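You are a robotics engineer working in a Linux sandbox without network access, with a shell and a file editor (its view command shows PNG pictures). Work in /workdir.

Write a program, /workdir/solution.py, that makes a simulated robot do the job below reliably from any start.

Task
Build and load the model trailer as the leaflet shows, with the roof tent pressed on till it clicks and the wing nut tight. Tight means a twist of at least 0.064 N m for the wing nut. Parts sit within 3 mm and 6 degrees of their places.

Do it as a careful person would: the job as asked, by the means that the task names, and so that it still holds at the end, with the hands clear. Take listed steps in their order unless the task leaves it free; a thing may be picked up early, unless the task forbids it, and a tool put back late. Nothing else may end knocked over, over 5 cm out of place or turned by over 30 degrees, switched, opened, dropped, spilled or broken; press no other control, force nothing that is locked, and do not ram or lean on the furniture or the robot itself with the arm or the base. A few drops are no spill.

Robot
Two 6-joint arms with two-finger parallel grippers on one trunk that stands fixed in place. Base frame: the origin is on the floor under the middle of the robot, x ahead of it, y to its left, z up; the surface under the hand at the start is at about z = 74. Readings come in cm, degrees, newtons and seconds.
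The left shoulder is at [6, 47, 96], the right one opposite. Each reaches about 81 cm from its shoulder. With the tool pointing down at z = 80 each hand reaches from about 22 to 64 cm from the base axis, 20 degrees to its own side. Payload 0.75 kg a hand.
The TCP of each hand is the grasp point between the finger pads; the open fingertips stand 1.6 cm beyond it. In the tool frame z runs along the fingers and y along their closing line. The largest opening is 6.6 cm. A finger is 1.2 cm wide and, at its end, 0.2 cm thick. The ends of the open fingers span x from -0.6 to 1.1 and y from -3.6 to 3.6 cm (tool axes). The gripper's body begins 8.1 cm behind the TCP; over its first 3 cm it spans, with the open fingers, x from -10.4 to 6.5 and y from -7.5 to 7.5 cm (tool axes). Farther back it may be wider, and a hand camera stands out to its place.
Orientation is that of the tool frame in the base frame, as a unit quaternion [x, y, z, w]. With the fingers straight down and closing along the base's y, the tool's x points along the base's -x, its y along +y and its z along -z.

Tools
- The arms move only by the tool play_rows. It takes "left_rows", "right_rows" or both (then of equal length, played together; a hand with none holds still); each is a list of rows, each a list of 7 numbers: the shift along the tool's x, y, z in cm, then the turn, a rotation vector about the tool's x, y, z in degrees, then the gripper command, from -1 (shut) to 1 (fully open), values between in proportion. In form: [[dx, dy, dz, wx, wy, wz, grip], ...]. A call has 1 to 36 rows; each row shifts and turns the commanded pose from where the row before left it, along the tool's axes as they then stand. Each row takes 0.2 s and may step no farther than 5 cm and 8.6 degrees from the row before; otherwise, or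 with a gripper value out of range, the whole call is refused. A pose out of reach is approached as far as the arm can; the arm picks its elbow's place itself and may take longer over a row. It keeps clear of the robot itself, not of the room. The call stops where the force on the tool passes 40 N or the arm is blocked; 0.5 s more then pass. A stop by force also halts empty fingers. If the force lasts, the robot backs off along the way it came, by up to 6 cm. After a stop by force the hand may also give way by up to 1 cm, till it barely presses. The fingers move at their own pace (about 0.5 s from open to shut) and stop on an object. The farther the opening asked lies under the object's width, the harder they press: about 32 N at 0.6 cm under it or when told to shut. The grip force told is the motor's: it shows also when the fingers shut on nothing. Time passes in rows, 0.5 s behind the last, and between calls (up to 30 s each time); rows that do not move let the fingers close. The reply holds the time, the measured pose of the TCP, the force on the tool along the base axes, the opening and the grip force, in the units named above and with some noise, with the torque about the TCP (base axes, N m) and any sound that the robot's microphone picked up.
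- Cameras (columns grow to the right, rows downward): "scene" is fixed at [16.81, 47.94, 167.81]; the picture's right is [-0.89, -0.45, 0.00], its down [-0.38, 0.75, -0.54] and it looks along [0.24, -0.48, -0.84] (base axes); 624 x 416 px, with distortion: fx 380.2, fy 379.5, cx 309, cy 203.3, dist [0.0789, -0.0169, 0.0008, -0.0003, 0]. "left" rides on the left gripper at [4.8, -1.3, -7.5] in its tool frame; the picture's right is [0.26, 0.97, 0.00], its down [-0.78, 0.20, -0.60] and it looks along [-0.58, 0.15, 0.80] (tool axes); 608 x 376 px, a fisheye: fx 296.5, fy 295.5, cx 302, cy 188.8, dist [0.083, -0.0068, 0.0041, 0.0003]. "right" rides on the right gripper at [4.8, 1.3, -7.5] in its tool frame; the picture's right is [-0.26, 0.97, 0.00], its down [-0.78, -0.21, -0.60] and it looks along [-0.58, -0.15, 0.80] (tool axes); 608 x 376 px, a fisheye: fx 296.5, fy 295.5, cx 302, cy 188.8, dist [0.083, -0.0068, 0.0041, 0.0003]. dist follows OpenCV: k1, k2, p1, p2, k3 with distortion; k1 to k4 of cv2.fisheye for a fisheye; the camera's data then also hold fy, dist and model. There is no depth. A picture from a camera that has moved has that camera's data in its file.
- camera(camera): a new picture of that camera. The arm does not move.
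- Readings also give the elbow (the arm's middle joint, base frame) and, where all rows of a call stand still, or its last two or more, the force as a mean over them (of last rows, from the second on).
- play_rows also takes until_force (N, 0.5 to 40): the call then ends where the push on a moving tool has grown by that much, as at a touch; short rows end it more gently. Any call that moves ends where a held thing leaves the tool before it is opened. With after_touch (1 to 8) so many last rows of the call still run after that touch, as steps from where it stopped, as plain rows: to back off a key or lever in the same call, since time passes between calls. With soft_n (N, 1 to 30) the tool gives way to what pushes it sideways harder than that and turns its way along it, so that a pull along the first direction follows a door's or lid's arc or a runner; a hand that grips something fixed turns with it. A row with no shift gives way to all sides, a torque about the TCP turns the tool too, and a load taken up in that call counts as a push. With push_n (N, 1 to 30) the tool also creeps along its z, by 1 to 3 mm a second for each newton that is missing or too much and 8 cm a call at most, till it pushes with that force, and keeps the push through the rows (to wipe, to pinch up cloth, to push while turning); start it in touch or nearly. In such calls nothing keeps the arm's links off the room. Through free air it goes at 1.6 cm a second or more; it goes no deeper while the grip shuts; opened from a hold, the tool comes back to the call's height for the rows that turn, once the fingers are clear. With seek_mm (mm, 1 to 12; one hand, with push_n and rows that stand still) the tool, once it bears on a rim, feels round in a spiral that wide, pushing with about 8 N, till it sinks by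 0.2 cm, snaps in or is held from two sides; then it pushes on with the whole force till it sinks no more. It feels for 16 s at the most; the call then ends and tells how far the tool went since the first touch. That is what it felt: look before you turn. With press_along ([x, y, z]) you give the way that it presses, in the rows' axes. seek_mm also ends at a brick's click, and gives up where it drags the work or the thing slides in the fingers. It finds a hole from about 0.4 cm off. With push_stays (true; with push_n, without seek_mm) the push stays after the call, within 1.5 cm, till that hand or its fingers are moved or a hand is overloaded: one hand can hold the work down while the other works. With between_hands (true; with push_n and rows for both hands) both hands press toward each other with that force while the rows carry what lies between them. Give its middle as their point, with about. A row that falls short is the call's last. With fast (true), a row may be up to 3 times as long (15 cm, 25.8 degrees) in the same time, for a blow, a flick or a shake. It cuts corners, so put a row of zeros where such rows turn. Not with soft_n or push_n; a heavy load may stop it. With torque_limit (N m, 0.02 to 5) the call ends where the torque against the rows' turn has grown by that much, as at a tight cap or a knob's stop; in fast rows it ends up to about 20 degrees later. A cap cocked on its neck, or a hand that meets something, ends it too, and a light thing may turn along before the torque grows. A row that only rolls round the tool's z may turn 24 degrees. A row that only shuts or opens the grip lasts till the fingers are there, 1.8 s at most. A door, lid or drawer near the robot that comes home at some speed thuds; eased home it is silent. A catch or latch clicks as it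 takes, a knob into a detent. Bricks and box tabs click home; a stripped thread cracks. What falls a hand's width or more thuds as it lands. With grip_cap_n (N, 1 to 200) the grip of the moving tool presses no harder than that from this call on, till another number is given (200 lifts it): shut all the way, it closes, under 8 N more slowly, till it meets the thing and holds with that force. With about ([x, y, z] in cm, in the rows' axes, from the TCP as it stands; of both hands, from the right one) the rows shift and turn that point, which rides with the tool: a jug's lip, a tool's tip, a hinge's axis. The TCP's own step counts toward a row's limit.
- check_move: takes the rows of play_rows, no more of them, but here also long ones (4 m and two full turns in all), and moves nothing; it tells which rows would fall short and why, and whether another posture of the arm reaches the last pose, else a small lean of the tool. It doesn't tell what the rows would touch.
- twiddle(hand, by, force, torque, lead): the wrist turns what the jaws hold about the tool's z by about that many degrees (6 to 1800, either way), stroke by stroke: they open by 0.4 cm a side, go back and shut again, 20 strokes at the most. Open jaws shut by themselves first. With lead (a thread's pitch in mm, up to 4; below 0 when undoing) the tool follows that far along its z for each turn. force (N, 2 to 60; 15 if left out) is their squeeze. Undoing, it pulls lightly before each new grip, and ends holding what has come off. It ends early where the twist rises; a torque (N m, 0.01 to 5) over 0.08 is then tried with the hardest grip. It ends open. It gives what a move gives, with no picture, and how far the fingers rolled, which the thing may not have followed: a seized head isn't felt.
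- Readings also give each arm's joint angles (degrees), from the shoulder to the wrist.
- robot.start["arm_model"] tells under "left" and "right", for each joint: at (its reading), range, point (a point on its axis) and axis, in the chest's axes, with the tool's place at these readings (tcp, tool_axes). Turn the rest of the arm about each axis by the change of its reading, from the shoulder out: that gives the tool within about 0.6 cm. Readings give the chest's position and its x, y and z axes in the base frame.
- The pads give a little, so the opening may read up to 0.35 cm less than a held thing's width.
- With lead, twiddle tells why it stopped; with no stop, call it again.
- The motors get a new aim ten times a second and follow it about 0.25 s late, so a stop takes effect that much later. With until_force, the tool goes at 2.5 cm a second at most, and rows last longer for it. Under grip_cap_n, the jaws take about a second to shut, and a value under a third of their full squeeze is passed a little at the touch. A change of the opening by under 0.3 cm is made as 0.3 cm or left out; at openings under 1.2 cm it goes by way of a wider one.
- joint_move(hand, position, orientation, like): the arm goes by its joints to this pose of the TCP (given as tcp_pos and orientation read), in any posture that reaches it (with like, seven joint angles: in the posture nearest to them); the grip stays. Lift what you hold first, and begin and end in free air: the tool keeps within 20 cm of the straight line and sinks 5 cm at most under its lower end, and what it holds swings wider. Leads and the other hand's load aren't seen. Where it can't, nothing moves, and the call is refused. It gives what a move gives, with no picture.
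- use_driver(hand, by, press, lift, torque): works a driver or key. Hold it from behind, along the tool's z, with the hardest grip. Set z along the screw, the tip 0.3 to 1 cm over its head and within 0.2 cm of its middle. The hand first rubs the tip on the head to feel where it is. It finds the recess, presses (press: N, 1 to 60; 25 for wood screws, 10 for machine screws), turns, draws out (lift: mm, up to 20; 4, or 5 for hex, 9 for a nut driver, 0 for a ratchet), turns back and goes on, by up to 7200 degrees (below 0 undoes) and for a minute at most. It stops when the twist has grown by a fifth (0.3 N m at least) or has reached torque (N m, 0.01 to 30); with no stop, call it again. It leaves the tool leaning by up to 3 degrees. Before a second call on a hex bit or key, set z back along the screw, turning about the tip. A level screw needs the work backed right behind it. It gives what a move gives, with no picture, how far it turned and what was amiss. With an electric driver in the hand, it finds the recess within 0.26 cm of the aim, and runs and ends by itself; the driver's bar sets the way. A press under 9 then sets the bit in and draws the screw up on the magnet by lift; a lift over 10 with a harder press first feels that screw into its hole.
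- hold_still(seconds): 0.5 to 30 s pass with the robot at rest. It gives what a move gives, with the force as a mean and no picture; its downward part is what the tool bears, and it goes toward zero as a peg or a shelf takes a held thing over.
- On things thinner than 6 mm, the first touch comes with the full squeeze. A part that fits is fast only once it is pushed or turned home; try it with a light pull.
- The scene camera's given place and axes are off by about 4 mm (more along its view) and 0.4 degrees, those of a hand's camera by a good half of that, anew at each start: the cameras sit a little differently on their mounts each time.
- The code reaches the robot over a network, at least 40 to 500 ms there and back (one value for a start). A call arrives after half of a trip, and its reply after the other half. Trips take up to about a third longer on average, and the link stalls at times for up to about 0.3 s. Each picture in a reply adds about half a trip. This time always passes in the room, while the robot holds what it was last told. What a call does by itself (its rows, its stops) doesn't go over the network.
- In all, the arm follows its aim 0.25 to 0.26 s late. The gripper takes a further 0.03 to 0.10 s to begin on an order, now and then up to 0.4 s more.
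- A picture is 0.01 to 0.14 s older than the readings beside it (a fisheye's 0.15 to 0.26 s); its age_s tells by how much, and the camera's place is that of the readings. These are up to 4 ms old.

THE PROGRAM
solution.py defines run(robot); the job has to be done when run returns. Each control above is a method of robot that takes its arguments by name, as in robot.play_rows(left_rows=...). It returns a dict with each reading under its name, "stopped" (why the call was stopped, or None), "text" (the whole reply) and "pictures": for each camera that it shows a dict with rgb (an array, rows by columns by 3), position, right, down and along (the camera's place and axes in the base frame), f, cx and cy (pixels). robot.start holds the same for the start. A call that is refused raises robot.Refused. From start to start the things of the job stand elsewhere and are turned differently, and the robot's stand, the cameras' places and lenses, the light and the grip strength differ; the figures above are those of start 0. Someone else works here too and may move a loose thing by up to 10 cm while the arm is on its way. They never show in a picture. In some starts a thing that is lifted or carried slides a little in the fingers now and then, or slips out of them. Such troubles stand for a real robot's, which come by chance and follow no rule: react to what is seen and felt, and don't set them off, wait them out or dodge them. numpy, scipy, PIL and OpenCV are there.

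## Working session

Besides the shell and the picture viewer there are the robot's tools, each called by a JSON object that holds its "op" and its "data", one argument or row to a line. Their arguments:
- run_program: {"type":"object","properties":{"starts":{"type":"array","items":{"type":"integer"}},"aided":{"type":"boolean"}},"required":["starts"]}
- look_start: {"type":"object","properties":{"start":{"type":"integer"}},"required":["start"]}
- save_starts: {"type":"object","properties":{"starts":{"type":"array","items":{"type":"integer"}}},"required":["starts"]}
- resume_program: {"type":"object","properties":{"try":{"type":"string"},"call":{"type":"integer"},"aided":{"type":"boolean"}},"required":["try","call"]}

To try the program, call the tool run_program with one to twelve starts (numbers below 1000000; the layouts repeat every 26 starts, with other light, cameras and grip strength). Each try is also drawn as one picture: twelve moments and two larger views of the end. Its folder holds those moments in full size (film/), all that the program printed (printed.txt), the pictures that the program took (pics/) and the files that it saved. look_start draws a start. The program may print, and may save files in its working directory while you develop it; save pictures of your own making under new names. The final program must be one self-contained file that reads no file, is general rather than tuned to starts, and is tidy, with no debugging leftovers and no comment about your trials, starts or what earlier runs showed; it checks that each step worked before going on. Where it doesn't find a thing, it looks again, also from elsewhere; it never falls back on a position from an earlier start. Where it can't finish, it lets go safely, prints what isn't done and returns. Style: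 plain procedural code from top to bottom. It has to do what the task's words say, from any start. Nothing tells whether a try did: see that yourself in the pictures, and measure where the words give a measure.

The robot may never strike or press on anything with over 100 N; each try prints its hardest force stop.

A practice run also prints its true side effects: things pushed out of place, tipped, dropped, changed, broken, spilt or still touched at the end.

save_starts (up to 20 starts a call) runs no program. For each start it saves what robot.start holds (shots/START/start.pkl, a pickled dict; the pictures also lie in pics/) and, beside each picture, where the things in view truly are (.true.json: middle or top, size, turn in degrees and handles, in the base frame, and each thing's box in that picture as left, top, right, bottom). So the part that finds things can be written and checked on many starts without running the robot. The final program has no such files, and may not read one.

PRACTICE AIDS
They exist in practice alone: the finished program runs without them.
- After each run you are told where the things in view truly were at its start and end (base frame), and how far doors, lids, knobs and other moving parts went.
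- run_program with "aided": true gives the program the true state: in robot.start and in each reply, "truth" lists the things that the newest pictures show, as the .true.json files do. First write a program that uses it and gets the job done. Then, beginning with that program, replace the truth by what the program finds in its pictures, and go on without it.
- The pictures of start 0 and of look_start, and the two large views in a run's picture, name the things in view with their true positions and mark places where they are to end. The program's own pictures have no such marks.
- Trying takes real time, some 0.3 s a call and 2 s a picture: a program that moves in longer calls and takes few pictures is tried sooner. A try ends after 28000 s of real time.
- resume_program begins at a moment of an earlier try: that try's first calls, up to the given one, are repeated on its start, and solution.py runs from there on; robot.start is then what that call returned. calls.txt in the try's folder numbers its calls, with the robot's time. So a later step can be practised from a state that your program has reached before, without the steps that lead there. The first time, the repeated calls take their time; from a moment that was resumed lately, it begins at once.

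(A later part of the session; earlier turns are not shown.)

{"op": "run_program", "data": {
  "starts": [265,266,275,276,278,280,281,283,291,292,298,301]
}}

```text
start 265: the program ran to its end; ended at 3001 s after 1677 calls; force stops 0; side effects: none; picture: runs/033_start265/film.png
truly, at the start (base frame, cm): model water tank middle [73.7, 34.1, 76.6], turned -88.0 degrees; model cool box middle [67.0, 27.7, 76.6], turned -90.0 degrees; model tool chest middle [67.0, 20.4, 76.4], turned -90.0 degrees; model gas bottle middle [59.0, 23.2, 77.1], turned -90.0 degrees; model fuel can middle [58.1, 38.6, 77.1], turned -54.0 degrees; model mudguard middle [51.5, 32.7, 76.0], turned -90.0 degrees; long side panel middle [43.5, 9.2, 77.0], turned -90.0 degrees; short end panel middle [48.0, -29.3, 77.0], turned -90.0 degrees; rack hoop middle [57.8, -27.3, 79.8], turned -90.0 degrees; model fuel can middle [40.0, 33.5, 77.1], turned -157.0 degrees; model mudguard middle [44.5, 32.7, 76.0], turned -90.0 degrees; long side panel middle [43.5, -11.8, 77.0], turned -90.0 degrees; short end panel middle [43.0, -29.3, 77.0], turned -90.0 degrees; rack hoop middle [53.0, -27.3, 79.8], turned -90.0 degrees; roof rack middle [66.5, -30.8, 77.6], turned -90.0 degrees; trailer spare wheel middle [50.5, 22.7, 76.1], turned -90.0 degrees
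truly, at the end (base frame, cm): model water tank middle [56.2, -5.3, 83.0], turned 69.0 degrees; model cool box middle [54.1, -10.6, 82.8], turned -111.0 degrees; model tool chest middle [52.2, -15.8, 82.6], turned 69.0 degrees; model gas bottle middle [59.6, 3.4, 82.7], turned -125.0 degrees; model fuel can middle [56.2, 2.1, 82.7], turned -111.0 degrees; model mudguard middle [61.3, -14.4, 80.4], turned -111.0 degrees; long side panel middle [48.9, -8.6, 81.9], turned -112.0 degrees; short end panel middle [57.6, -1.9, 81.9], turned 159.0 degrees; rack hoop middle [50.8, -19.4, 84.7], turned 159.0 degrees; model fuel can middle [61.3, 0.3, 82.7], turned -111.0 degrees; model mudguard middle [46.4, -8.7, 80.4], turned 69.0 degrees; long side panel middle [59.4, -12.7, 81.9], turned -111.0 degrees; short end panel middle [50.8, -19.4, 81.9], turned -21.0 degrees; rack hoop middle [57.6, -1.9, 84.7], turned 159.0 degrees; roof rack middle [54.2, -10.7, 90.2], turned -112.0 degrees; trailer spare wheel middle [52.3, -15.5, 90.1], turned -142.0 degrees
began 22:27:06
The trailer is built: the tent clicked and the wing nut is tight.
ended 00:09:32 calls 1677 real 6146 in robot 5682 cpu 304

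start 266: the program ran to its end; ended at 2438 s after 1367 calls; force stops 0; side effects: none; picture: runs/033_start266/film.png
truly, at the start (base frame, cm): model water tank middle [74.1, 35.2, 76.6], turned -104.0 degrees; model cool box middle [67.0, 27.7, 76.6], turned -90.0 degrees; model tool chest middle [67.0, 20.4, 76.4], turned -90.0 degrees; model gas bottle middle [52.0, 42.0, 76.2], turned 73.0 degrees; model fuel can middle [59.8, 36.6, 77.1], turned 34.0 degrees; model mudguard middle [51.5, 32.7, 76.0], turned -90.0 degrees; long side panel middle [43.5, 9.2, 77.0], turned -90.0 degrees; short end panel middle [48.0, -29.3, 77.0], turned -90.0 degrees; rack hoop middle [57.8, -27.3, 79.8], turned -90.0 degrees; model fuel can middle [35.6, 38.3, 74.8], turned 68.0 degrees; model mudguard middle [44.5, 32.7, 76.0], turned -90.0 degrees; long side panel middle [43.5, -11.8, 77.0], turned -90.0 degrees; short end panel middle [43.0, -29.3, 77.0], turned -90.0 degrees; rack hoop middle [53.0, -27.3, 79.8], turned -90.0 degrees; roof rack middle [66.5, -30.8, 77.6], turned -90.0 degrees; trailer spare wheel middle [50.5, 22.7, 76.1], turned -90.0 degrees
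truly, at the end (base frame, cm): model water tank middle [56.0, -4.5, 83.0], turned -109.0 degrees; model cool box middle [54.2, -9.8, 82.8], turned -109.0 degrees; model tool chest middle [52.4, -15.1, 82.6], turned -109.0 degrees; model gas bottle middle [59.1, 4.3, 82.7], turned -125.0 degrees; model fuel can middle [60.9, 1.3, 82.7], turned 71.0 degrees; long side panel middle [48.9, -8.0, 81.9], turned -109.0 degrees; short end panel middle [57.3, -1.0, 81.9], turned 161.0 degrees; rack hoop middle [51.1, -18.7, 84.7], turned 160.0 degrees; model fuel can middle [55.8, 3.0, 82.7], turned -109.0 degrees; model mudguard middle [46.4, -8.2, 80.4], turned 71.0 degrees; long side panel middle [59.5, -11.7, 81.9], turned -109.0 degrees; short end panel middle [51.2, -18.7, 81.9], turned -19.0 degrees; rack hoop middle [57.4, -1.0, 84.7], turned 160.0 degrees; roof rack middle [54.2, -9.9, 90.2], turned -110.0 degrees; trailer spare wheel middle [52.5, -14.7, 90.1], turned 121.0 degrees; wing nut middle [52.5, -14.8, 92.1], turned -1.0 degrees
began 22:27:35
The trailer is built: the tent clicked and the wing nut is tight.
ended 23:58:29 calls 1367 real 5455 in robot 4984 cpu 280

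start 275: the program ran to its end; ended at 1210 s after 656 calls; force stops 0; side effects: none; picture: runs/033_start275/film.png
truly, at the start (base frame, cm): model water tank middle [74.7, 34.2, 76.4], turned -9.0 degrees; model cool box middle [67.0, 27.7, 76.6], turned -90.0 degrees; model tool chest middle [67.0, 20.4, 76.4], turned -90.0 degrees; model gas bottle middle [59.0, 23.2, 77.1], turned -90.0 degrees; model fuel can middle [59.2, 42.1, 76.2], turned 127.0 degrees; model mudguard middle [51.5, 32.7, 76.0], turned -90.0 degrees; long side panel middle [43.5, 9.2, 77.0], turned -90.0 degrees; short end panel middle [48.0, -29.3, 77.0], turned -90.0 degrees; rack hoop middle [57.8, -27.3, 79.8], turned -90.0 degrees; model fuel can middle [45.0, 24.6, 77.1], turned 80.0 degrees; model mudguard middle [43.6, 34.4, 76.0], turned -81.0 degrees; long side panel middle [43.5, -11.8, 77.0], turned -90.0 degrees; short end panel middle [43.0, -29.3, 77.0], turned -90.0 degrees; rack hoop middle [53.0, -27.3, 79.8], turned -90.0 degrees; roof rack middle [66.5, -30.8, 77.6], turned -90.0 degrees; trailer spare wheel middle [50.5, 22.7, 76.1], turned -90.0 degrees
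truly, at the end (base frame, cm): model water tank middle [54.7, -3.9, 83.0], turned -91.0 degrees; model cool box middle [54.6, -9.6, 82.8], turned -91.0 degrees; model tool chest middle [67.0, 20.4, 76.4], turned -90.0 degrees; model gas bottle middle [59.0, 23.2, 77.1], turned -90.0 degrees; model fuel can middle [59.2, 42.1, 76.2], turned 127.0 degrees; model mudguard middle [62.6, -10.7, 80.4], turned -91.0 degrees; long side panel middle [43.5, 9.2, 77.0], turned -90.0 degrees; short end panel middle [48.0, -29.3, 77.0], turned -90.0 degrees; rack hoop middle [57.8, -27.3, 79.8], turned -90.0 degrees; model fuel can middle [45.0, 24.6, 77.1], turned 80.0 degrees; model mudguard middle [46.6, -10.5, 80.4], turned 89.0 degrees; long side panel middle [43.5, -11.8, 77.0], turned -90.0 degrees; short end panel middle [43.0, -29.3, 77.0], turned -90.0 degrees; rack hoop middle [53.0, -27.3, 79.8], turned -90.0 degrees; roof rack middle [66.5, -30.8, 77.6], turned -90.0 degrees; trailer spare wheel middle [50.5, 22.7, 76.1], turned -90.0 degrees
began 22:28:13
Not done: cooler, chest, can, can, bottle, side, side, end, end, hoop, hoop, rack, wheel, tent, nut
ended 23:12:14 calls 656 real 2641 in robot 2324 cpu 149

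start 276: the program ran to its end; ended at 2424 s after 1256 calls; force stops 0; side effects: none; picture: runs/033_start276/film.png
truly, at the start (base frame, cm): model water tank middle [71.3, 20.8, 75.9], turned -179.0 degrees; model cool box middle [68.6, 29.8, 76.4], turned -119.0 degrees; model tool chest middle [62.0, 15.4, 76.4], turned -90.0 degrees; model gas bottle middle [54.0, 18.2, 77.1], turned -90.0 degrees; model fuel can middle [54.0, 30.7, 77.1], turned -90.0 degrees; model mudguard middle [47.7, 35.5, 75.6], turned -51.0 degrees; long side panel middle [38.5, 4.2, 77.0], turned -90.0 degrees; short end panel middle [43.0, -34.3, 77.0], turned -90.0 degrees; rack hoop middle [52.8, -32.3, 79.8], turned -90.0 degrees; model fuel can middle [54.0, 23.9, 77.1], turned -90.0 degrees; model mudguard middle [39.5, 27.7, 76.0], turned -90.0 degrees; long side panel middle [38.5, -16.8, 77.0], turned -90.0 degrees; short end panel middle [38.0, -34.3, 77.0], turned -90.0 degrees; rack hoop middle [48.0, -32.3, 79.8], turned -90.0 degrees; roof rack middle [61.5, -35.8, 77.6], turned -90.0 degrees; trailer spare wheel middle [32.9, 27.3, 75.8], turned 21.0 degrees
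truly, at the end (base frame, cm): model water tank middle [49.8, -9.1, 83.0], turned 90.0 degrees; model cool box middle [49.8, -14.6, 82.8], turned 90.0 degrees; model tool chest middle [49.9, -20.2, 82.6], turned 90.0 degrees; model gas bottle middle [49.7, 0.3, 82.7], turned -105.0 degrees; model fuel can middle [46.9, -1.9, 82.7], turned -89.0 degrees; model mudguard middle [41.7, -15.8, 80.4], turned -90.0 degrees; long side panel middle [44.2, -14.7, 81.9], turned -90.0 degrees; short end panel middle [49.7, -5.3, 81.9], turned -179.0 degrees; rack hoop middle [49.8, -24.1, 84.7], turned 0.0 degrees; model fuel can middle [52.4, -2.0, 82.7], turned -90.0 degrees; model mudguard middle [57.8, -15.6, 80.4], turned 90.0 degrees; long side panel middle [55.4, -14.6, 81.9], turned -89.0 degrees; short end panel middle [49.8, -24.1, 81.9], turned -180.0 degrees; rack hoop middle [49.7, -5.2, 84.7], turned 0.0 degrees; roof rack middle [49.8, -14.6, 90.2], turned -90.0 degrees; trailer spare wheel middle [49.8, -19.9, 90.1], turned -143.0 degrees
began 22:27:06
The trailer is built: the tent clicked and the wing nut is tight.
ended 23:59:28 calls 1256 real 5542 in robot 5117 cpu 261

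start 278: the program ran to its end; ended at 2877 s after 1543 calls; force stops 0; side effects: none; picture: runs/033_start278/film.png
truly, at the start (base frame, cm): model water tank middle [62.0, 25.2, 76.8], turned -90.0 degrees; model cool box middle [71.8, 20.8, 75.7], turned 151.0 degrees; model tool chest middle [62.0, 10.4, 76.4], turned -90.0 degrees; model gas bottle middle [45.6, 32.0, 76.2], turned -44.0 degrees; model fuel can middle [51.6, 29.1, 77.1], turned 42.0 degrees; model mudguard middle [46.5, 22.7, 76.0], turned -90.0 degrees; long side panel middle [38.5, -0.8, 77.0], turned -90.0 degrees; short end panel middle [43.0, -39.3, 77.0], turned -90.0 degrees; rack hoop middle [52.8, -37.3, 79.8], turned -90.0 degrees; model fuel can middle [54.0, 18.9, 77.1], turned -90.0 degrees; model mudguard middle [36.7, 21.7, 75.6], turned 156.0 degrees; long side panel middle [38.5, -21.8, 77.0], turned -90.0 degrees; short end panel middle [38.0, -39.3, 77.0], turned -90.0 degrees; rack hoop middle [48.0, -37.3, 79.8], turned -90.0 degrees; roof rack middle [61.5, -40.8, 77.6], turned -90.0 degrees; trailer spare wheel middle [45.5, 12.7, 76.1], turned -90.0 degrees
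truly, at the end (base frame, cm): model water tank middle [51.3, -13.4, 83.0], turned -89.0 degrees; model cool box middle [51.4, -19.0, 82.8], turned 91.0 degrees; model tool chest middle [51.5, -24.6, 82.6], turned 91.0 degrees; model gas bottle middle [51.0, -3.9, 82.7], turned 27.0 degrees; model fuel can middle [48.4, -6.3, 82.7], turned -89.0 degrees; model mudguard middle [59.3, -19.9, 80.4], turned 91.0 degrees; long side panel middle [45.7, -19.1, 81.9], turned -89.0 degrees; short end panel middle [51.2, -9.6, 81.9], turned 1.0 degrees; rack hoop middle [51.2, -9.6, 84.7], turned 1.0 degrees; model fuel can middle [53.8, -6.3, 82.7], turned 91.0 degrees; model mudguard middle [43.3, -20.2, 80.4], turned -89.0 degrees; long side panel middle [56.9, -18.9, 81.9], turned -89.0 degrees; short end panel middle [51.5, -28.4, 81.9], turned -179.0 degrees; rack hoop middle [51.5, -28.4, 84.7], turned 1.0 degrees; roof rack middle [51.3, -19.0, 90.2], turned -89.0 degrees; trailer spare wheel middle [51.4, -24.3, 90.1], turned 90.0 degrees
began 22:28:12
The trailer is built: the tent clicked and the wing nut is tight.
ended 00:05:47 calls 1543 real 5856 in robot 5384 cpu 296

start 280: the program ran to its end; ended at 2639 s after 1461 calls; force stops 0; side effects: none; picture: runs/033_start280/film.png
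truly, at the start (base frame, cm): model water tank middle [69.8, 34.7, 76.5], turned -87.0 degrees; model cool box middle [69.4, 21.6, 76.2], turned -173.0 degrees; model tool chest middle [62.0, 20.4, 76.4], turned -90.0 degrees; model gas bottle middle [54.0, 23.2, 77.1], turned -90.0 degrees; model fuel can middle [51.1, 36.5, 77.1], turned 118.0 degrees; model mudguard middle [46.5, 32.7, 76.0], turned -90.0 degrees; long side panel middle [38.5, 9.2, 77.0], turned -90.0 degrees; short end panel middle [43.0, -29.3, 77.0], turned -90.0 degrees; rack hoop middle [52.8, -27.3, 79.8], turned -90.0 degrees; model fuel can middle [54.0, 28.9, 77.1], turned -90.0 degrees; model mudguard middle [37.4, 38.6, 75.6], turned -142.0 degrees; long side panel middle [38.5, -11.8, 77.0], turned -90.0 degrees; short end panel middle [38.0, -29.3, 77.0], turned -90.0 degrees; rack hoop middle [48.0, -27.3, 79.8], turned -90.0 degrees; roof rack middle [61.5, -30.8, 77.6], turned -90.0 degrees; trailer spare wheel middle [45.5, 22.7, 76.1], turned -90.0 degrees
truly, at the end (base frame, cm): model water tank middle [50.0, -3.9, 83.0], turned -88.0 degrees; model cool box middle [50.0, -9.5, 82.8], turned 91.0 degrees; model tool chest middle [50.1, -15.1, 82.6], turned -89.0 degrees; model gas bottle middle [49.9, 5.5, 82.7], turned -44.0 degrees; model fuel can middle [47.3, 3.2, 82.7], turned -89.0 degrees; model mudguard middle [58.0, -10.4, 80.4], turned 91.0 degrees; long side panel middle [44.5, -9.6, 81.9], turned -89.0 degrees; short end panel middle [50.0, -0.1, 81.9], turned -180.0 degrees; rack hoop middle [50.2, -19.0, 84.7], turned -180.0 degrees; model fuel can middle [52.6, 3.2, 82.7], turned -90.0 degrees; model mudguard middle [42.1, -10.6, 80.4], turned 91.0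 degrees; long side panel middle [55.7, -9.5, 81.9], turned -89.0 degrees; short end panel middle [50.2, -18.9, 81.9], turned -180.0 degrees; rack hoop middle [50.0, -0.1, 84.7], turned 1.0 degrees; roof rack middle [50.2, -9.8, 90.7], turned -91.0 degrees; trailer spare wheel middle [50.1, -15.0, 90.3], turned 162.0 degrees
began 22:28:17
The trailer is built: the tent clicked and the wing nut is tight.
ended 00:01:47 calls 1461 real 5611 in robot 5149 cpu 288

start 281: the program ran to its end; ended at 2454 s after 1168 calls; force stops 0; side effects: none; picture: runs/033_start281/film.png
truly, at the start (base frame, cm): model water tank middle [57.0, 35.2, 76.8], turned -90.0 degrees; model cool box middle [64.9, 24.8, 76.2], turned 86.0 degrees; model tool chest middle [64.3, 16.2, 76.0], turned -6.0 degrees; model gas bottle middle [34.9, 28.4, 77.1], turned 146.0 degrees; model fuel can middle [48.1, 42.9, 74.8], turned -141.0 degrees; model mudguard middle [41.5, 32.7, 76.0], turned -90.0 degrees; long side panel middle [33.5, 9.2, 77.0], turned -90.0 degrees; short end panel middle [38.0, -29.3, 77.0], turned -90.0 degrees; rack hoop middle [47.8, -27.3, 79.8], turned -90.0 degrees; model fuel can middle [40.4, 41.7, 76.2], turned -32.0 degrees; model mudguard middle [31.5, 39.4, 75.6], turned 147.0 degrees; long side panel middle [33.5, -11.8, 77.0], turned -90.0 degrees; short end panel middle [33.0, -29.3, 77.0], turned -90.0 degrees; rack hoop middle [43.0, -27.3, 79.8], turned -90.0 degrees; roof rack middle [56.5, -30.8, 77.6], turned -90.0 degrees; trailer spare wheel middle [40.5, 22.7, 76.1], turned -90.0 degrees
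truly, at the end (base frame, cm): model water tank middle [46.4, -3.9, 83.0], turned 90.0 degrees; model cool box middle [46.3, -9.4, 82.8], turned -90.0 degrees; model tool chest middle [46.3, -15.0, 82.6], turned -90.0 degrees; model gas bottle middle [46.3, 5.5, 82.7], turned 12.0 degrees; model fuel can middle [49.0, 3.4, 82.7], turned 91.0 degrees; model mudguard middle [54.4, -10.4, 80.4], turned 90.0 degrees; long side panel middle [40.7, -9.4, 81.9], turned -90.0 degrees; short end panel middle [46.3, 0.0, 81.9], turned 180.0 degrees; rack hoop middle [46.3, 0.0, 84.7], turned 0.0 degrees; model fuel can middle [43.5, 3.4, 82.7], turned 90.0 degrees; model mudguard middle [38.3, -10.4, 80.4], turned -90.0 degrees; long side panel middle [51.9, -9.3, 81.9], turned 91.0 degrees; short end panel middle [46.4, -18.8, 81.9], turned 180.0 degrees; rack hoop middle [46.4, -18.8, 84.7], turned -180.0 degrees; roof rack middle [46.3, -9.4, 90.2], turned -90.0 degrees; trailer spare wheel middle [46.3, -14.6, 90.1], turned 89.0 degrees
began 22:28:17
The trailer is built: the tent clicked and the wing nut is tight.
ended 23:58:12 calls 1168 real 5396 in robot 4951 cpu 271

start 283: the program ran to its end; ended at 2914 s after 1349 calls; force stops 0; side effects: none; picture: runs/033_start283/film.png
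truly, at the start (base frame, cm): model water tank middle [69.3, 24.6, 76.6], turned 138.0 degrees; model cool box middle [70.4, 15.7, 76.2], turned 72.0 degrees; model tool chest middle [62.0, 10.4, 76.4], turned -90.0 degrees; model gas bottle middle [47.1, 32.0, 76.2], turned 84.0 degrees; model fuel can middle [52.2, 28.6, 77.1], turned -49.0 degrees; model mudguard middle [46.5, 22.7, 76.0], turned -90.0 degrees; long side panel middle [38.5, -0.8, 77.0], turned -90.0 degrees; short end panel middle [43.0, -39.3, 77.0], turned -90.0 degrees; rack hoop middle [52.8, -37.3, 79.8], turned -90.0 degrees; model fuel can middle [54.0, 18.9, 77.1], turned -90.0 degrees; model mudguard middle [38.1, 28.0, 75.6], turned -70.0 degrees; long side panel middle [38.5, -21.8, 77.0], turned -90.0 degrees; short end panel middle [38.0, -39.3, 77.0], turned -90.0 degrees; rack hoop middle [48.0, -37.3, 79.8], turned -90.0 degrees; roof rack middle [61.5, -40.8, 77.6], turned -90.0 degrees; trailer spare wheel middle [45.5, 12.7, 76.1], turned -90.0 degrees
truly, at the end (base frame, cm): model water tank middle [51.1, -13.4, 83.0], turned -89.0 degrees; model cool box middle [51.1, -19.0, 82.8], turned -90.0 degrees; model tool chest middle [51.0, -24.7, 82.6], turned 90.0 degrees; model gas bottle middle [50.9, -4.0, 82.7], turned 143.0 degrees; model fuel can middle [48.3, -6.4, 82.7], turned -89.0 degrees; model mudguard middle [59.0, -20.0, 80.4], turned 90.0 degrees; long side panel middle [45.5, -19.1, 81.9], turned -89.0 degrees; short end panel middle [51.0, -9.6, 81.9], turned 0.0 degrees; rack hoop middle [51.0, -9.6, 84.7], turned 0.0 degrees; model fuel can middle [53.6, -6.3, 82.7], turned 90.0 degrees; model mudguard middle [43.1, -20.1, 80.4], turned -90.0 degrees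; long side panel middle [56.6, -19.0, 81.9], turned -89.0 degrees; short end panel middle [51.1, -28.4, 81.9], turned -180.0 degrees; rack hoop middle [51.2, -28.4, 84.7], turned 0.0 degrees; roof rack middle [51.1, -19.0, 90.2], turned -90.0 degrees; trailer spare wheel middle [51.2, -24.2, 90.1], turned -176.0 degrees
began 22:27:34
The trailer is built: the tent clicked and the wing nut is tight.
ended 00:04:05 calls 1349 real 5791 in robot 5322 cpu 288

start 291: the program ran to its end; ended at 2689 s after 1481 calls; force stops 0; side effects: none; picture: runs/033_start291/film.png
truly, at the start (base frame, cm): model water tank middle [73.7, 34.1, 76.6], turned -88.0 degrees; model cool box middle [67.0, 27.7, 76.6], turned -90.0 degrees; model tool chest middle [67.0, 20.4, 76.4], turned -90.0 degrees; model gas bottle middle [59.0, 23.2, 77.1], turned -90.0 degrees; model fuel can middle [58.1, 38.6, 77.1], turned -54.0 degrees; model mudguard middle [51.5, 32.7, 76.0], turned -90.0 degrees; long side panel middle [43.5, 9.2, 77.0], turned -90.0 degrees; short end panel middle [48.0, -29.3, 77.0], turned -90.0 degrees; rack hoop middle [57.8, -27.3, 79.8], turned -90.0 degrees; model fuel can middle [40.0, 33.5, 77.1], turned -157.0 degrees; model mudguard middle [44.5, 32.7, 76.0], turned -90.0 degrees; long side panel middle [43.5, -11.8, 77.0], turned -90.0 degrees; short end panel middle [43.0, -29.3, 77.0], turned -90.0 degrees; rack hoop middle [53.0, -27.3, 79.8], turned -90.0 degrees; roof rack middle [66.5, -30.8, 77.6], turned -90.0 degrees; trailer spare wheel middle [50.5, 22.7, 76.1], turned -90.0 degrees
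truly, at the end (base frame, cm): model water tank middle [56.1, -5.5, 83.0], turned -111.0 degrees; model cool box middle [54.1, -10.6, 82.8], turned -111.0 degrees; model tool chest middle [52.2, -15.9, 82.6], turned -111.0 degrees; model gas bottle middle [59.5, 3.3, 82.7], turned -108.0 degrees; model fuel can middle [56.2, 2.1, 82.7], turned -111.0 degrees; model mudguard middle [61.3, -14.5, 80.4], turned -111.0 degrees; long side panel middle [48.9, -8.7, 81.9], turned -111.0 degrees; short end panel middle [57.5, -1.9, 81.9], turned 159.0 degrees; rack hoop middle [50.7, -19.5, 84.7], turned 159.0 degrees; model fuel can middle [61.2, 0.2, 82.7], turned -111.0 degrees; model mudguard middle [46.3, -8.8, 80.4], turned 69.0 degrees; short end panel middle [50.7, -19.4, 81.9], turned -21.0 degrees; rack hoop middle [57.6, -2.0, 84.7], turned 159.0 degrees; roof rack middle [54.1, -10.8, 90.2], turned -112.0 degrees; trailer spare wheel middle [52.2, -15.6, 90.1], turned 172.0 degrees; wing nut middle [52.2, -15.6, 92.1], turned -6.0 degrees
began 22:27:38
The trailer is built: the tent clicked and the wing nut is tight.
ended 00:02:03 calls 1481 real 5666 in robot 5204 cpu 283

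start 292: the program ran to its end; ended at 3642 s after 1923 calls; force stops 0; side effects: none; picture: runs/033_start292/film.png
truly, at the start (base frame, cm): model water tank middle [74.1, 35.2, 76.6], turned -104.0 degrees; model cool box middle [67.0, 27.7, 76.6], turned -90.0 degrees; model tool chest middle [67.0, 20.4, 76.4], turned -90.0 degrees; model gas bottle middle [52.0, 42.0, 76.2], turned 73.0 degrees; model fuel can middle [59.8, 36.6, 77.1], turned 34.0 degrees; model mudguard middle [51.5, 32.7, 76.0], turned -90.0 degrees; long side panel middle [43.5, 9.2, 77.0], turned -90.0 degrees; short end panel middle [48.0, -29.3, 77.0], turned -90.0 degrees; rack hoop middle [57.8, -27.3, 79.8], turned -90.0 degrees; model fuel can middle [35.6, 38.3, 74.8], turned 68.0 degrees; model mudguard middle [44.5, 32.7, 76.0], turned -90.0 degrees; long side panel middle [43.5, -11.8, 77.0], turned -90.0 degrees; short end panel middle [43.0, -29.3, 77.0], turned -90.0 degrees; rack hoop middle [53.0, -27.3, 79.8], turned -90.0 degrees; roof rack middle [66.5, -30.8, 77.6], turned -90.0 degrees; trailer spare wheel middle [50.5, 22.7, 76.1], turned -90.0 degrees
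truly, at the end (base frame, cm): model water tank middle [56.1, -5.1, 83.0], turned -111.0 degrees; model cool box middle [54.1, -10.3, 82.8], turned -111.0 degrees; model tool chest middle [52.1, -15.6, 82.6], turned 69.0 degrees; model gas bottle middle [59.5, 3.6, 82.7], turned -96.0 degrees; model fuel can middle [61.2, 0.5, 82.7], turned 69.0 degrees; long side panel middle [48.9, -8.3, 81.9], turned -111.0 degrees; short end panel middle [57.5, -1.6, 81.9], turned 159.0 degrees; rack hoop middle [50.6, -19.3, 84.7], turned -22.0 degrees; model fuel can middle [56.2, 2.4, 82.7], turned -111.0 degrees; model mudguard middle [46.3, -8.5, 80.4], turned 69.0 degrees; long side panel middle [59.3, -12.4, 81.9], turned -111.0 degrees; short end panel middle [50.7, -19.1, 81.9], turned -21.0 degrees; rack hoop middle [57.5, -1.8, 84.7], turned 159.0 degrees; roof rack middle [54.2, -10.9, 90.7], turned -113.0 degrees; trailer spare wheel middle [52.2, -15.7, 90.3], turned 21.0 degrees; wing nut middle [52.2, -15.8, 92.7], turned -117.0 degrees
began 22:27:38
Not done: nut
ended 00:14:24 calls 1923 real 6406 in robot 5714 cpu 514

start 298: the program ran to its end; ended at 2250 s after 1205 calls; force stops 0; side effects: none; picture: runs/033_start298/film.png
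truly, at the start (base frame, cm): model water tank middle [57.0, 35.2, 76.8], turned -90.0 degrees; model cool box middle [66.8, 30.3, 75.7], turned 173.0 degrees; model tool chest middle [57.0, 20.4, 76.4], turned -90.0 degrees; model gas bottle middle [49.0, 23.2, 77.1], turned -90.0 degrees; model fuel can middle [26.4, 36.2, 74.8], turned 125.0 degrees; model mudguard middle [31.5, 29.9, 75.6], turned 179.0 degrees; long side panel middle [33.5, 9.2, 77.0], turned -90.0 degrees; short end panel middle [38.0, -29.3, 77.0], turned -90.0 degrees; rack hoop middle [47.8, -27.3, 79.8], turned -90.0 degrees; model fuel can middle [35.5, 22.8, 77.1], turned 95.0 degrees; model mudguard middle [34.6, 40.8, 75.6], turned 81.0 degrees; long side panel middle [33.5, -11.8, 77.0], turned -90.0 degrees; short end panel middle [33.0, -29.3, 77.0], turned -90.0 degrees; rack hoop middle [43.0, -27.3, 79.8], turned -90.0 degrees; roof rack middle [56.5, -30.8, 77.6], turned -90.0 degrees; trailer spare wheel middle [40.5, 22.7, 76.1], turned -90.0 degrees
truly, at the end (base frame, cm): model water tank middle [46.2, -4.3, 83.0], turned 91.0 degrees; model cool box middle [46.4, -9.9, 82.8], turned 90.0 degrees; model tool chest middle [46.5, -15.5, 82.6], turned -89.0 degrees; model gas bottle middle [46.2, 5.0, 82.7], turned -14.0 degrees; model fuel can middle [43.5, 2.7, 82.7], turned -89.0 degrees; model mudguard middle [54.3, -10.8, 80.4], turned 91.0 degrees; long side panel middle [40.7, -10.0, 81.9], turned -89.0 degrees; short end panel middle [46.2, -0.5, 81.9], turned -179.0 degrees; rack hoop middle [46.2, -0.5, 84.7], turned -179.0 degrees; model fuel can middle [48.9, 2.7, 82.7], turned 91.0 degrees; model mudguard middle [38.3, -11.0, 80.4], turned -89.0 degrees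; long side panel middle [51.9, -9.9, 81.9], turned 91.0 degrees; short end panel middle [46.5, -19.3, 81.9], turned -179.0 degrees; rack hoop middle [46.4, -19.3, 84.7], turned -179.0 degrees; roof rack middle [46.3, -9.9, 90.2], turned -90.0 degrees; trailer spare wheel middle [46.3, -15.1, 90.1], turned 89.0 degrees
began 22:27:04
The trailer is built: the tent clicked and the wing nut is tight.
ended 23:56:36 calls 1205 real 5371 in robot 4901 cpu 297

start 301: the program ran to its end; ended at 2334 s after 1338 calls; force stops 0; side effects: none; picture: runs/033_start301/film.png
truly, at the start (base frame, cm): model water tank middle [74.7, 34.2, 76.4], turned -9.0 degrees; model cool box middle [67.0, 27.7, 76.6], turned -90.0 degrees; model tool chest middle [67.0, 20.4, 76.4], turned -90.0 degrees; model gas bottle middle [59.0, 23.2, 77.1], turned -90.0 degrees; model fuel can middle [59.2, 42.1, 76.2], turned 127.0 degrees; model mudguard middle [51.5, 32.7, 76.0], turned -90.0 degrees; long side panel middle [43.5, 9.2, 77.0], turned -90.0 degrees; short end panel middle [48.0, -29.3, 77.0], turned -90.0 degrees; rack hoop middle [57.8, -27.3, 79.8], turned -90.0 degrees; model fuel can middle [45.0, 24.6, 77.1], turned 80.0 degrees; model mudguard middle [43.6, 34.4, 76.0], turned -81.0 degrees; long side panel middle [43.5, -11.8, 77.0], turned -90.0 degrees; short end panel middle [43.0, -29.3, 77.0], turned -90.0 degrees; rack hoop middle [53.0, -27.3, 79.8], turned -90.0 degrees; roof rack middle [66.5, -30.8, 77.6], turned -90.0 degrees; trailer spare wheel middle [50.5, 22.7, 76.1], turned -90.0 degrees
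truly, at the end (base frame, cm): model water tank middle [56.1, -5.4, 83.0], turned -112.0 degrees; model cool box middle [54.1, -10.6, 82.8], turned -112.0 degrees; model tool chest middle [52.1, -15.8, 82.6], turned 68.0 degrees; model gas bottle middle [59.6, 3.3, 82.7], turned -123.0 degrees; model fuel can middle [56.2, 2.1, 82.7], turned 69.0 degrees; long side panel middle [49.0, -8.6, 81.9], turned -111.0 degrees; short end panel middle [57.6, -1.9, 81.9], turned 159.0 degrees; rack hoop middle [50.6, -19.4, 84.7], turned 158.0 degrees; model fuel can middle [61.3, 0.2, 82.7], turned -112.0 degrees; model mudguard middle [46.4, -8.7, 80.4], turned 68.0 degrees; long side panel middle [59.3, -12.7, 81.9], turned -111.0 degrees; short end panel middle [50.7, -19.4, 81.9], turned 158.0 degrees; rack hoop middle [57.6, -2.0, 84.7], turned 158.0 degrees; roof rack middle [54.1, -10.7, 90.2], turned -112.0 degrees; trailer spare wheel middle [52.1, -15.6, 90.1], turned 82.0 degrees; wing nut middle [52.2, -15.5, 92.1], turned 173.0 degrees
began 22:27:04
The trailer is built: the tent clicked and the wing nut is tight.
ended 23:57:39 calls 1338 real 5435 in robot 5008 cpu 276
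```

```bash
cd /workdir; for s in 280 292; do echo == $s; awk '/CHECKPOINT 16 /,/CHECKPOINT 17 /' runs/033_start$s/trace.txt | cut -c1-170; done
```

```text
== 280
[1271] CHECKPOINT 16 time 2192.60 real 4991.80
[1271]   plan 0.49 [0] 0
[1271] MOVE tent 1 right True 5.18 lean 14.99 15.00 [-0.73  0.    2.61] [49.65 -6.43 88.76] 2192.60
[1273]    sight tent 1 0.88 127.00 [ 0.06 -0.    0.   -0.28  0.61 -0.27]
[1276]    sight tent 1 0.78 116.84 [ 0.02 -0.01  0.   -0.47 -0.56 -0.02]
[1278]    in [-0.06  0.06 -0.04  0.03 -0.16  0.11]
[1279]    shut 5.08 5.18 33.30
[1283]    load tent 1 0.81 117.00 [ 0.04  0.   -0.02 -0.44  0.42 -0.23]
[1283]    trailer 0.68 520.31 [0.01 0.21 0.13 0.09 0.36 0.46]
[1283]     carrier 0.78 304.39 [ 0.04  0.04  0.05  0.2  -0.14 -0.13]
[1287]    load tent 1 0.81 117.00 [-0.    0.    0.   -0.17 -0.06 -0.08]
[1287]    trailer 0.66 512.48 [-0.03 -0.01 -0.04  0.13  0.22  0.03]
[1287]     carrier 0.80 309.09 [ 0.02  0.01  0.01  0.14 -0.18 -0.09]
[1287]   over 0.80 [ 0.13  0.02  1.07 -0.07  0.22  0.27]
[1292]   ready 1 0.07 [-0.02 -0.06  0.8  -0.17 -0.08  0.06]
[1293]   lowered 0.25 [ 0.03 -0.05  0.1  -0.34 -0.26  0.11] [5.0, 5.1, 4.3]
[1294]   lowered -0.15 [ 0.21 -0.08  0.12 -0.57 -0.56  0.1 ] [4.1, 3.4, 6.1]
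[1295]    load tent 1 0.77 113.00 [-0.   -0.01  0.    0.05 -0.21 -0.11]
[1295]    trailer 0.64 520.58 [-0.04  0.1  -0.08 -0.9   0.03  0.3 ]
[1295]     carrier 0.76 320.76 [ 0.06  0.09  0.09  0.58 -0.07 -0.32]
[1295]   in? 0.09 0.21 [-0.04 -0.05  0.14 -0.51 -0.67  0.24]
[1296]   pressing 0.60 0 [8.1, 5.9, 10.1]
[1297]   pressing 0.95 0 [0.8, 0.9, 10.7]
[1298]   pressing 1.30 0 [2.8, 2.9, 13.7]
[1299]   pressing 1.65 1 [4.0, 2.0, 15.9]
[1300]   pressing 2.00 1 [2.2, 1.8, 17.3]
[1301]   pressing 2.35 1 [-0.5, -1.8, 17.9]
[1302]   pressed 2.70 1 [-5.9, -6.5, 19.1]
[1307] CHECKPOINT 17 time 2252.40 real 5090.79
== 292
[1462] CHECKPOINT 16 time 2364.90 real 5365.26
[1462]   plan 1.02 [0] 0
[1462] MOVE tent 1 right True 5.18 lean 19.73 20.00 [-0.82  0.    2.54] [55.25 -7.01 88.58] 2364.90
[1464]    sight tent 1 0.88 136.00 [ 0.15  0.01  0.13 -0.75 -1.01 -0.24]
[1467]    sight tent 1 0.83 131.74 [-0.08  0.01 -0.09  0.02  0.14  0.16]
[1469]    in [ 0.04 -0.09  0.06  0.29  0.12  0.04]
[1470]    shut 5.08 5.18 29.60
[1473]    load tent 1 0.64 95.25 [ 0.01 -0.01 -0.05  0.   -0.02 -0.1 ]
[1473]    trailer 0.57 481.68 [-0.02  0.01  0.11  0.44  0.69 -0.06]
[1473]     carrier 0.66 270.26 [ 0.04 -0.    0.    0.08 -0.23  0.02]
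[1477]    load tent 1 0.73 109.13 [ 0.    0.01 -0.01  0.37 -0.1   0.13]
[1477]    trailer 0.57 464.78 [-0.04 -0.    0.06 -0.05  0.3  -0.01]
[1477]     carrier 0.68 243.20 [ 0.05 -0.01  0.    0.06 -0.22  0.03]
[1477]   over 0.80 [ 0.09 -0.09  0.62  0.38 -0.02  0.11]
[1478]   ready 0 0.03 [ 0.    0.02  0.71 -0.04  0.07  0.16]
[1479]   lowered 0.25 [ 0.04 -0.03  0.46 -0.21 -0.12  0.07] [11.7, 7.7, 0.9]
[1480]   lowered -0.15 [ 0.15 -0.01  0.11 -0.31 -0.77  0.05] [3.8, 2.8, 4.5]
[1481]    load tent 1 0.66 100.19 [-0.01 -0.    0.01  0.   -0.13 -0.03]
[1481]    trailer 0.53 402.63 [-0.07  0.12 -0.04 -0.35  0.34 -0.04]
[1481]     carrier 0.59 195.90 [ 0.04  0.04  0.02  0.17 -0.15  0.04]
[1481]   in? 0.04 0.22 [-0.03 -0.01  0.13 -0.51 -0.82  0.08]
[1482]   pressing 0.60 0 [9.1, 5.0, 9.2]
[1483]   pressing 0.95 0 [3.0, 1.4, 8.9]
[1484]   pressing 1.30 0 [7.7, 4.3, 12.8]
[1485]   pressing 1.65 0 [6.4, 3.5, 13.6]
[1486]   pressing 2.00 0 [6.2, 4.1, 15.7]
[1487]   pressing 2.35 0 [4.8, 3.2, 16.0]
[1488]   pressed 2.70 1 [2.5, 1.1, 18.6]
[1493] CHECKPOINT 17 time 2407.40 real 5416.48
```

```bash
cd /workdir; awk '/CHECKPOINT 3 /,0' runs/033_start275/trace.txt | grep -v "try \|comb " | cut -c1-170 | head -150
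```

```text
[289] CHECKPOINT 3 time 577.60 real 1216.00
[289]   plan 3.97 [2, 0] 0
[289] MOVE cooler 1 left False 4.10 lean 20.16 20.00 [-0.84  0.    3.04] [37.33 -0.09 73.91] 577.60
[292]    sight cooler 1 1.00 69.37 [-0.07 -0.02  0.06 -2.19  0.65  0.13]
[295]    sight cooler 1 0.96 67.57 [-0.    0.01 -0.02 -0.41  0.03 -0.09]
[298]    in [-0.03 -0.04 -0.01  0.18 -0.01  0.15]
[299]    shut 3.89 4.10 33.30
[303]    load cooler 1 0.94 59.07 [-0.02 -0.01 -0.07  0.46  1.44 -0.39]
[305]    down [ 0.11  0.17  0.04  0.23 -0.06 -0.08]
[309]   plan 1.09 [0] 0
[309] MOVE cooler 1 right True 5.50 lean 20.00 20.00 [-0.   -0.84  3.04] [ 55.02 -10.1   81.  ] 622.30
[312]    sight cooler 1 0.98 67.28 [ 0.17  0.16  0.11 -1.25  0.4   0.09]
[315]    sight cooler 1 0.90 63.76 [-0.02 -0.01 -0.    0.14  0.11  0.07]
[317]    in [-0.09  0.02 -0.02 -0.07 -0.1   0.22]
[318]    shut 5.30 5.50 33.10
[322]    load cooler 1 0.99 67.61 [ 0.05  0.01 -0.03 -0.59  0.22 -0.29]
[322]    trailer 0.64 376.79 [-0.05  0.04  0.11  0.64  0.28 -0.29]
[322]     carrier 0.74 216.24 [-0.02 -0.03 -0.05  0.01 -0.09  0.02]
[325]    load cooler 1 0.99 67.61 [ 0.    0.   -0.   -0.13  0.05 -0.08]
[325]    trailer 0.60 372.43 [ 0.01  0.04  0.03 -0.13  0.01  0.03]
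[325]     carrier 0.66 230.23 [-0.02 -0.02 -0.03 -0.06 -0.1   0.09]
[325]   over 0.95 [-0.06 -0.06  0.72  0.3   0.43  0.15]
[327]   ready 0 0.06 [ 0.03 -0.02  0.7   0.21  0.14 -0.3 ]
[328]   lowered 0.33 [ 0.21  0.07  0.67  0.28 -0.55  0.02] [1.5, 1.6, 1.9]
[329]   lowered -0.15 [ 0.11  0.06  0.2   0.06 -0.27  0.15] [0.0, -1.2, 3.0]
[330]    load cooler 1 0.99 68.49 [ 0.    0.   -0.01 -0.18  0.04 -0.07]
[330]    trailer 0.59 383.51 [ 0.03  0.    0.04  0.18  0.07 -0.07]
[330]     carrier 0.67 250.05 [-0.02 -0.03 -0.03  0.06 -0.07 -0.02]
[330]   in? 0.15 0.23 [ 0.1   0.09  0.2  -0.14 -0.45  0.24]
[335]    trailer 0.67 476.26 [ 0.04  0.09  0.04 -0.03  0.32  0.16]
[335]     carrier 0.71 295.58 [-0.02 -0.01 -0.04  0.09 -0.09 -0.02]
[335]   seated? 1 0.92 0.95 [ 0.15  0.08  0.25  0.79 -2.75  0.39]
[337]    trailer 0.65 508.39 [ 0.01  0.08  0.06 -0.16  0.47  0.2 ]
[337]     carrier 0.67 282.03 [-0.01 -0.02 -0.06 -0.02 -0.09  0.02]
[337]   seated? 2 0.89 0.97 [ 0.13  0.09  0.23  0.97 -2.31  0.42]
[339]    trailer 0.66 641.37 [-0.07 -0.06 -0.03 -0.63  0.27  0.3 ]
[339]     carrier 0.66 468.40 [-0.   -0.01 -0.02  0.12 -0.05  0.04]
[339]   seated? 3 0.78 0.90 [ 0.13  0.09  0.23  0.97 -2.31  0.42]
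[339]   NOT SEATED cooler 1
[339]   plan 1.12 [0] 0
[339] MOVE cooler 1 right True 5.50 lean 21.77 20.00 [-0.   -0.84  3.04] [ 54.95 -10.1   81.  ] 679.60
[341]    sight cooler 1 0.96 67.04 [ 0.01  0.08 -0.02  0.43 -0.31  0.05]
[344]    sight cooler 1 0.95 66.95 [ 0.02 -0.01 -0.06 -0.22 -0.04  0.06]
[348]    in [ 0.16 -0.09 -0.03  0.51 -0.05  0.01]
[349]    shut 5.39 5.50 33.00
[352]    load cooler 1 0.99 69.46 [-0.06 -0.03  0.1   1.03 -1.79  0.23]
[352]    trailer 0.66 403.45 [0.03 0.06 0.09 0.52 0.18 0.  ]
[352]     carrier 0.75 241.45 [-0.02 -0.03 -0.04 -0.01 -0.14  0.05]
[355]    load cooler 1 0.99 68.45 [-0.01 -0.   -0.    0.31 -0.5   0.07]
[355]    trailer 0.59 376.34 [ 0.02 -0.01  0.07  0.07  0.12 -0.02]
[355]     carrier 0.68 249.96 [-0.02 -0.04 -0.03  0.07 -0.08  0.01]
[355]   over 0.95 [-0.16 -0.02  0.71 -0.91  0.44  0.05]
[363]   ready 2 0.06 [ 0.04 -0.04  0.88  0.02 -0.22  0.02]
[364]   lowered 0.33 [ 0.06 -0.05  0.32 -0.03  0.02 -0.25] [-7.7, -4.7, 0.7]
[365]   lowered -0.15 [ 0.09  0.06  0.02  0.65 -0.56 -0.07] [6.1, 3.3, 8.8]
[366]    load cooler 1 0.98 67.47 [-0.02  0.   -0.03 -0.2  -1.59  0.02]
[366]    trailer 0.59 386.60 [ 0.03  0.02  0.   -0.11  0.09 -0.02]
[366]     carrier 0.64 244.02 [-0.02 -0.03 -0.03  0.02 -0.09  0.01]
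[366]   in? 0.09 0.13 [ 0.08 -0.02  0.07 -0.85 -0.73 -0.21]
[371]    trailer 0.68 498.46 [0.   0.07 0.05 0.08 0.32 0.01]
[371]     carrier 0.74 312.87 [-0.02 -0.01 -0.05 -0.01  0.03  0.  ]
[371]   seated? 1 0.93 0.95 [ 0.15 -0.07  0.21 -1.31 -2.15 -0.2 ]
[373]    trailer 0.69 550.32 [-0.01  0.08  0.07 -0.11  0.51  0.12]
[373]     carrier 0.69 286.77 [-0.01 -0.01 -0.05 -0.12 -0.09 -0.02]
[373]   seated? 2 0.94 0.97 [ 0.15 -0.07  0.21 -1.31 -2.15 -0.2 ]
[375]    trailer 0.65 642.59 [-0.11 -0.03 -0.   -0.54  0.36  0.27]
[375]     carrier 0.65 471.52 [-0.   -0.01 -0.02  0.07  0.01  0.02]
[375]   seated? 3 0.87 0.89 [-0.11 -0.07  0.22 -0.04  2.89  0.29]
[377]    trailer 0.70 643.85 [ 0.11 -0.09  0.04 -0.71  0.11  0.22]
[377]     carrier 0.73 407.01 [ 0.01 -0.02 -0.06  0.15 -0.06 -0.02]
[377]   seated? 4 0.84 0.89 [ 0.15 -0.07  0.21 -1.31 -2.15 -0.2 ]
[377]   NOT SEATED cooler 1
[377]   plan 1.09 [0] 0
[377] MOVE cooler 1 right True 5.50 lean 19.36 20.00 [-0.   -0.84  3.04] [ 54.96 -10.12  81.  ] 739.80
[379]    sight cooler 1 0.96 67.07 [ 0.06  0.18  0.02  1.66 -0.6   0.01]
[382]    sight cooler 1 0.95 66.90 [-0.03 -0.02 -0.04 -0.1   0.    0.13]
[384]    in [ 0.04  0.07  0.03 -0.14  0.31  0.2 ]
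[385]    shut 5.39 5.50 33.20
[388]    load cooler 1 0.98 68.46 [ 0.01 -0.05  0.14  1.63 -1.33  0.08]
[388]    trailer 0.65 412.62 [0.05 0.08 0.09 0.48 0.14 0.02]
[388]     carrier 0.75 241.84 [-0.02 -0.02 -0.03 -0.   -0.13  0.03]
[391]    load cooler 1 0.98 66.64 [-0.01 -0.01  0.    0.56 -0.28  0.21]
[391]    trailer 0.62 392.69 [-0.    0.    0.02  0.    0.06  0.06]
[391]     carrier 0.68 249.91 [-0.02 -0.04 -0.02  0.13 -0.07 -0.  ]
[391]   over 0.95 [-0.08  0.04  0.93 -0.55  0.96  0.02]
[393]   ready 0 0.08 [ 0.06 -0.03  0.76  0.1  -0.15 -0.08]
[394]   lowered 0.33 [ 0.08 -0.06  0.41 -0.02 -0.54 -0.18] [3.5, 2.2, 1.2]
[395]   lowered -0.15 [-0.04 -0.08  0.31 -0.16 -0.46  0.18] [-7.0, -4.1, -0.9]
[396]    load cooler 1 0.98 64.46 [-0.    0.   -0.01  0.17 -0.2   0.04]
[396]    trailer 0.62 389.67 [ 0.01  0.03  0.03 -0.13  0.07 -0.04]
[396]     carrier 0.65 236.65 [-0.01 -0.02 -0.02  0.06 -0.06 -0.02]
[396]   in? 0.12 0.32 [-0.04 -0.09  0.29 -0.29 -0.29  0.26]
[401]    trailer 0.70 502.87 [0.03 0.07 0.01 0.03 0.27 0.1 ]
[401]     carrier 0.71 287.79 [-0.01 -0.01 -0.02  0.12 -0.03 -0.01]
[401]   seated? 1 0.93 0.94 [ 0.11  0.09  0.21  1.41 -1.74  0.91]
[403]    trailer 0.71 558.17 [-0.01  0.05  0.02 -0.16  0.41  0.18]
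[403]     carrier 0.71 291.00 [-0.01 -0.01 -0.04 -0.01 -0.06 -0.01]
[403]   seated? 2 0.91 0.97 [ 0.11  0.09  0.21  1.41 -1.74  0.91]
[405]    trailer 0.67 658.43 [-0.05 -0.07 -0.05 -0.42  0.31  0.24]
[405]     carrier 0.67 496.60 [ 0.   -0.01 -0.02  0.11  0.02  0.03]
[405]   seated? 3 0.87 0.91 [-0.13 -0.05  0.22 -0.4   2.87  1.17]
[407]    trailer 0.72 641.55 [ 0.11 -0.09  0.02 -0.68  0.12  0.23]
[407]     carrier 0.71 376.47 [ 0.   -0.02 -0.04  0.15 -0.09 -0.  ]
[407]   seated? 4 0.85 0.93 [ 0.02  0.03  0.25  0.07 -1.14  0.94]
[407]   NOT SEATED cooler 1
[407]   plan 1.13 [0] 0
[407] MOVE cooler 1 right True 5.50 lean 20.63 20.00 [-0.   -0.84  3.04] [ 54.97 -10.09  81.  ] 793.80
[409]    sight cooler 1 0.96 67.05 [ 0.18  0.07 -0.05  0.98 -1.15 -0.06]
[412]    sight cooler 1 0.96 67.70 [-0.05 -0.02 -0.06 -0.2  -0.01  0.17]
[414]    in [-0.01  0.05  0.02 -0.3   0.07  0.05]
[415]    shut 5.39 5.50 33.40
[418]    load cooler 1 0.98 70.52 [ 0.02 -0.05  0.08  1.16 -1.98  0.87]
[418]    trailer 0.68 411.48 [0.04 0.02 0.05 0.44 0.22 0.02]
[418]     carrier 0.78 246.61 [-0.01 -0.02 -0.02  0.05 -0.1   0.01]
[422]    load cooler 1 0.99 70.53 [-0.01 -0.01  0.    0.52 -0.37  0.24]
[422]    trailer 0.64 397.53 [ 0.03  0.06  0.13 -0.06 -0.07  0.11]
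[422]     carrier 0.70 243.00 [-0.02 -0.02 -0.02 -0.   -0.1   0.04]
[422]   over 0.95 [ 0.08 -0.07  0.94 -0.37  0.67 -0.51]
[430]   ready 2 0.05 [-0.05 -0.01  1.04 -0.15 -0.01  0.08]
[431]   lowered 0.33 [ 0.01  0.08  0.41 -0.04 -0.12  0.15] [-0.4, -1.2, 1.6]
[432]   lowered -0.15 [ 0.1   0.08  0.32  0.15 -0.19  0.02] [-1.4, -2.1, 5.2]
[433]    load cooler 1 0.97 67.52 [-0.    0.   -0.01  0.05 -0.21 -0.04]
[433]    trailer 0.62 404.74 [ 0.01 -0.01 -0.05  0.05  0.19 -0.12]
[433]     carrier 0.63 238.54 [-0.01 -0.03 -0.02  0.09 -0.07 -0.04]
[433]   in? 0.16 0.41 [ 0.1   0.11  0.39 -0.2  -0.28  0.22]
[433]   MISSED cooler 1 False
[436]   POST 60 5.39 0.0 [ 0.86 -0.23 -0.45] 13.43
[438]    load cooler 1 0.99 69.53 [-0.   -0.    0.01  0.06  0.05  0.01]
[438]    trailer 0.64 408.84 [-0.02  0.04  0.01 -0.1   0.09 -0.  ]
[438]     carrier 0.68 248.85 [-0.02 -0.03 -0.02  0.04 -0.11  0.03]
[439]    trailer 0.72 558.28 [-0.15 -0.01 -0.07 -0.5  -0.08  0.16]
[439]     carrier 0.76 301.07 [ 0.01 -0.01 -0.   -0.06 -0.19 -0.11]
[439]    across False 0.89 57.86 [-0.07  0.04 -0.03  1.43  0.9   0.2 ]
[439]   over 0.95 [0.03 0.07 0.92 1.64 0.89 0.23]
[441]   ready 0 0.05 [ 0.05 -0.    0.94 -0.08 -0.3   0.07]
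[442]   lowered 0.33 [ 0.01 -0.01  0.6   0.1  -0.33  0.11] [1.9, 2.0, 1.5]
[443]   lowered -0.15 [ 0.22  0.15  0.59  0.3  -0.61 -0.  ] [-3.3, -2.5, 2.4]
[444]    load cooler 1 0.97 67.72 [ 0.01  0.04 -0.02 -0.63 -1.36 -0.1 ]
[444]    trailer 0.63 405.69 [ 0.02  0.02  0.06  0.    0.08 -0.02]
[444]     carrier 0.64 239.58 [-0.01 -0.02 -0.02  0.07 -0.06 -0.01]
[445]    trailer 0.71 548.36 [-0.16 -0.02 -0.1  -0.62 -0.07  0.17]
[445]     carrier 0.72 288.49 [ 0.01 -0.01  0.   -0.05 -0.2  -0.11]
[445]    across False 0.89 58.74 [-0.08  0.04 -0.05  0.92  0.76  0.1 ]
[445]   in? 0.24 0.57 [ 0.18  0.16  0.54 -0.21 -0.49 -0.07]
[445]   MISSED cooler 1 False
[449]    load cooler 1 1.00 69.53 [ 0.01  0.05 -0.03 -0.56 -0.73 -0.15]
[449]    trailer 0.65 404.86 [-0.    0.02  0.01 -0.21  0.13  0.03]
[449]     carrier 0.67 232.26 [-0.01 -0.03 -0.03  0.05 -0.11  0.03]
[450]    trailer 0.72 562.83 [-0.14 -0.   -0.08 -0.46 -0.02  0.13]
[450]     carrier 0.74 302.85 [ 0.01 -0.01 -0.01 -0.02 -0.14 -0.1 ]
```

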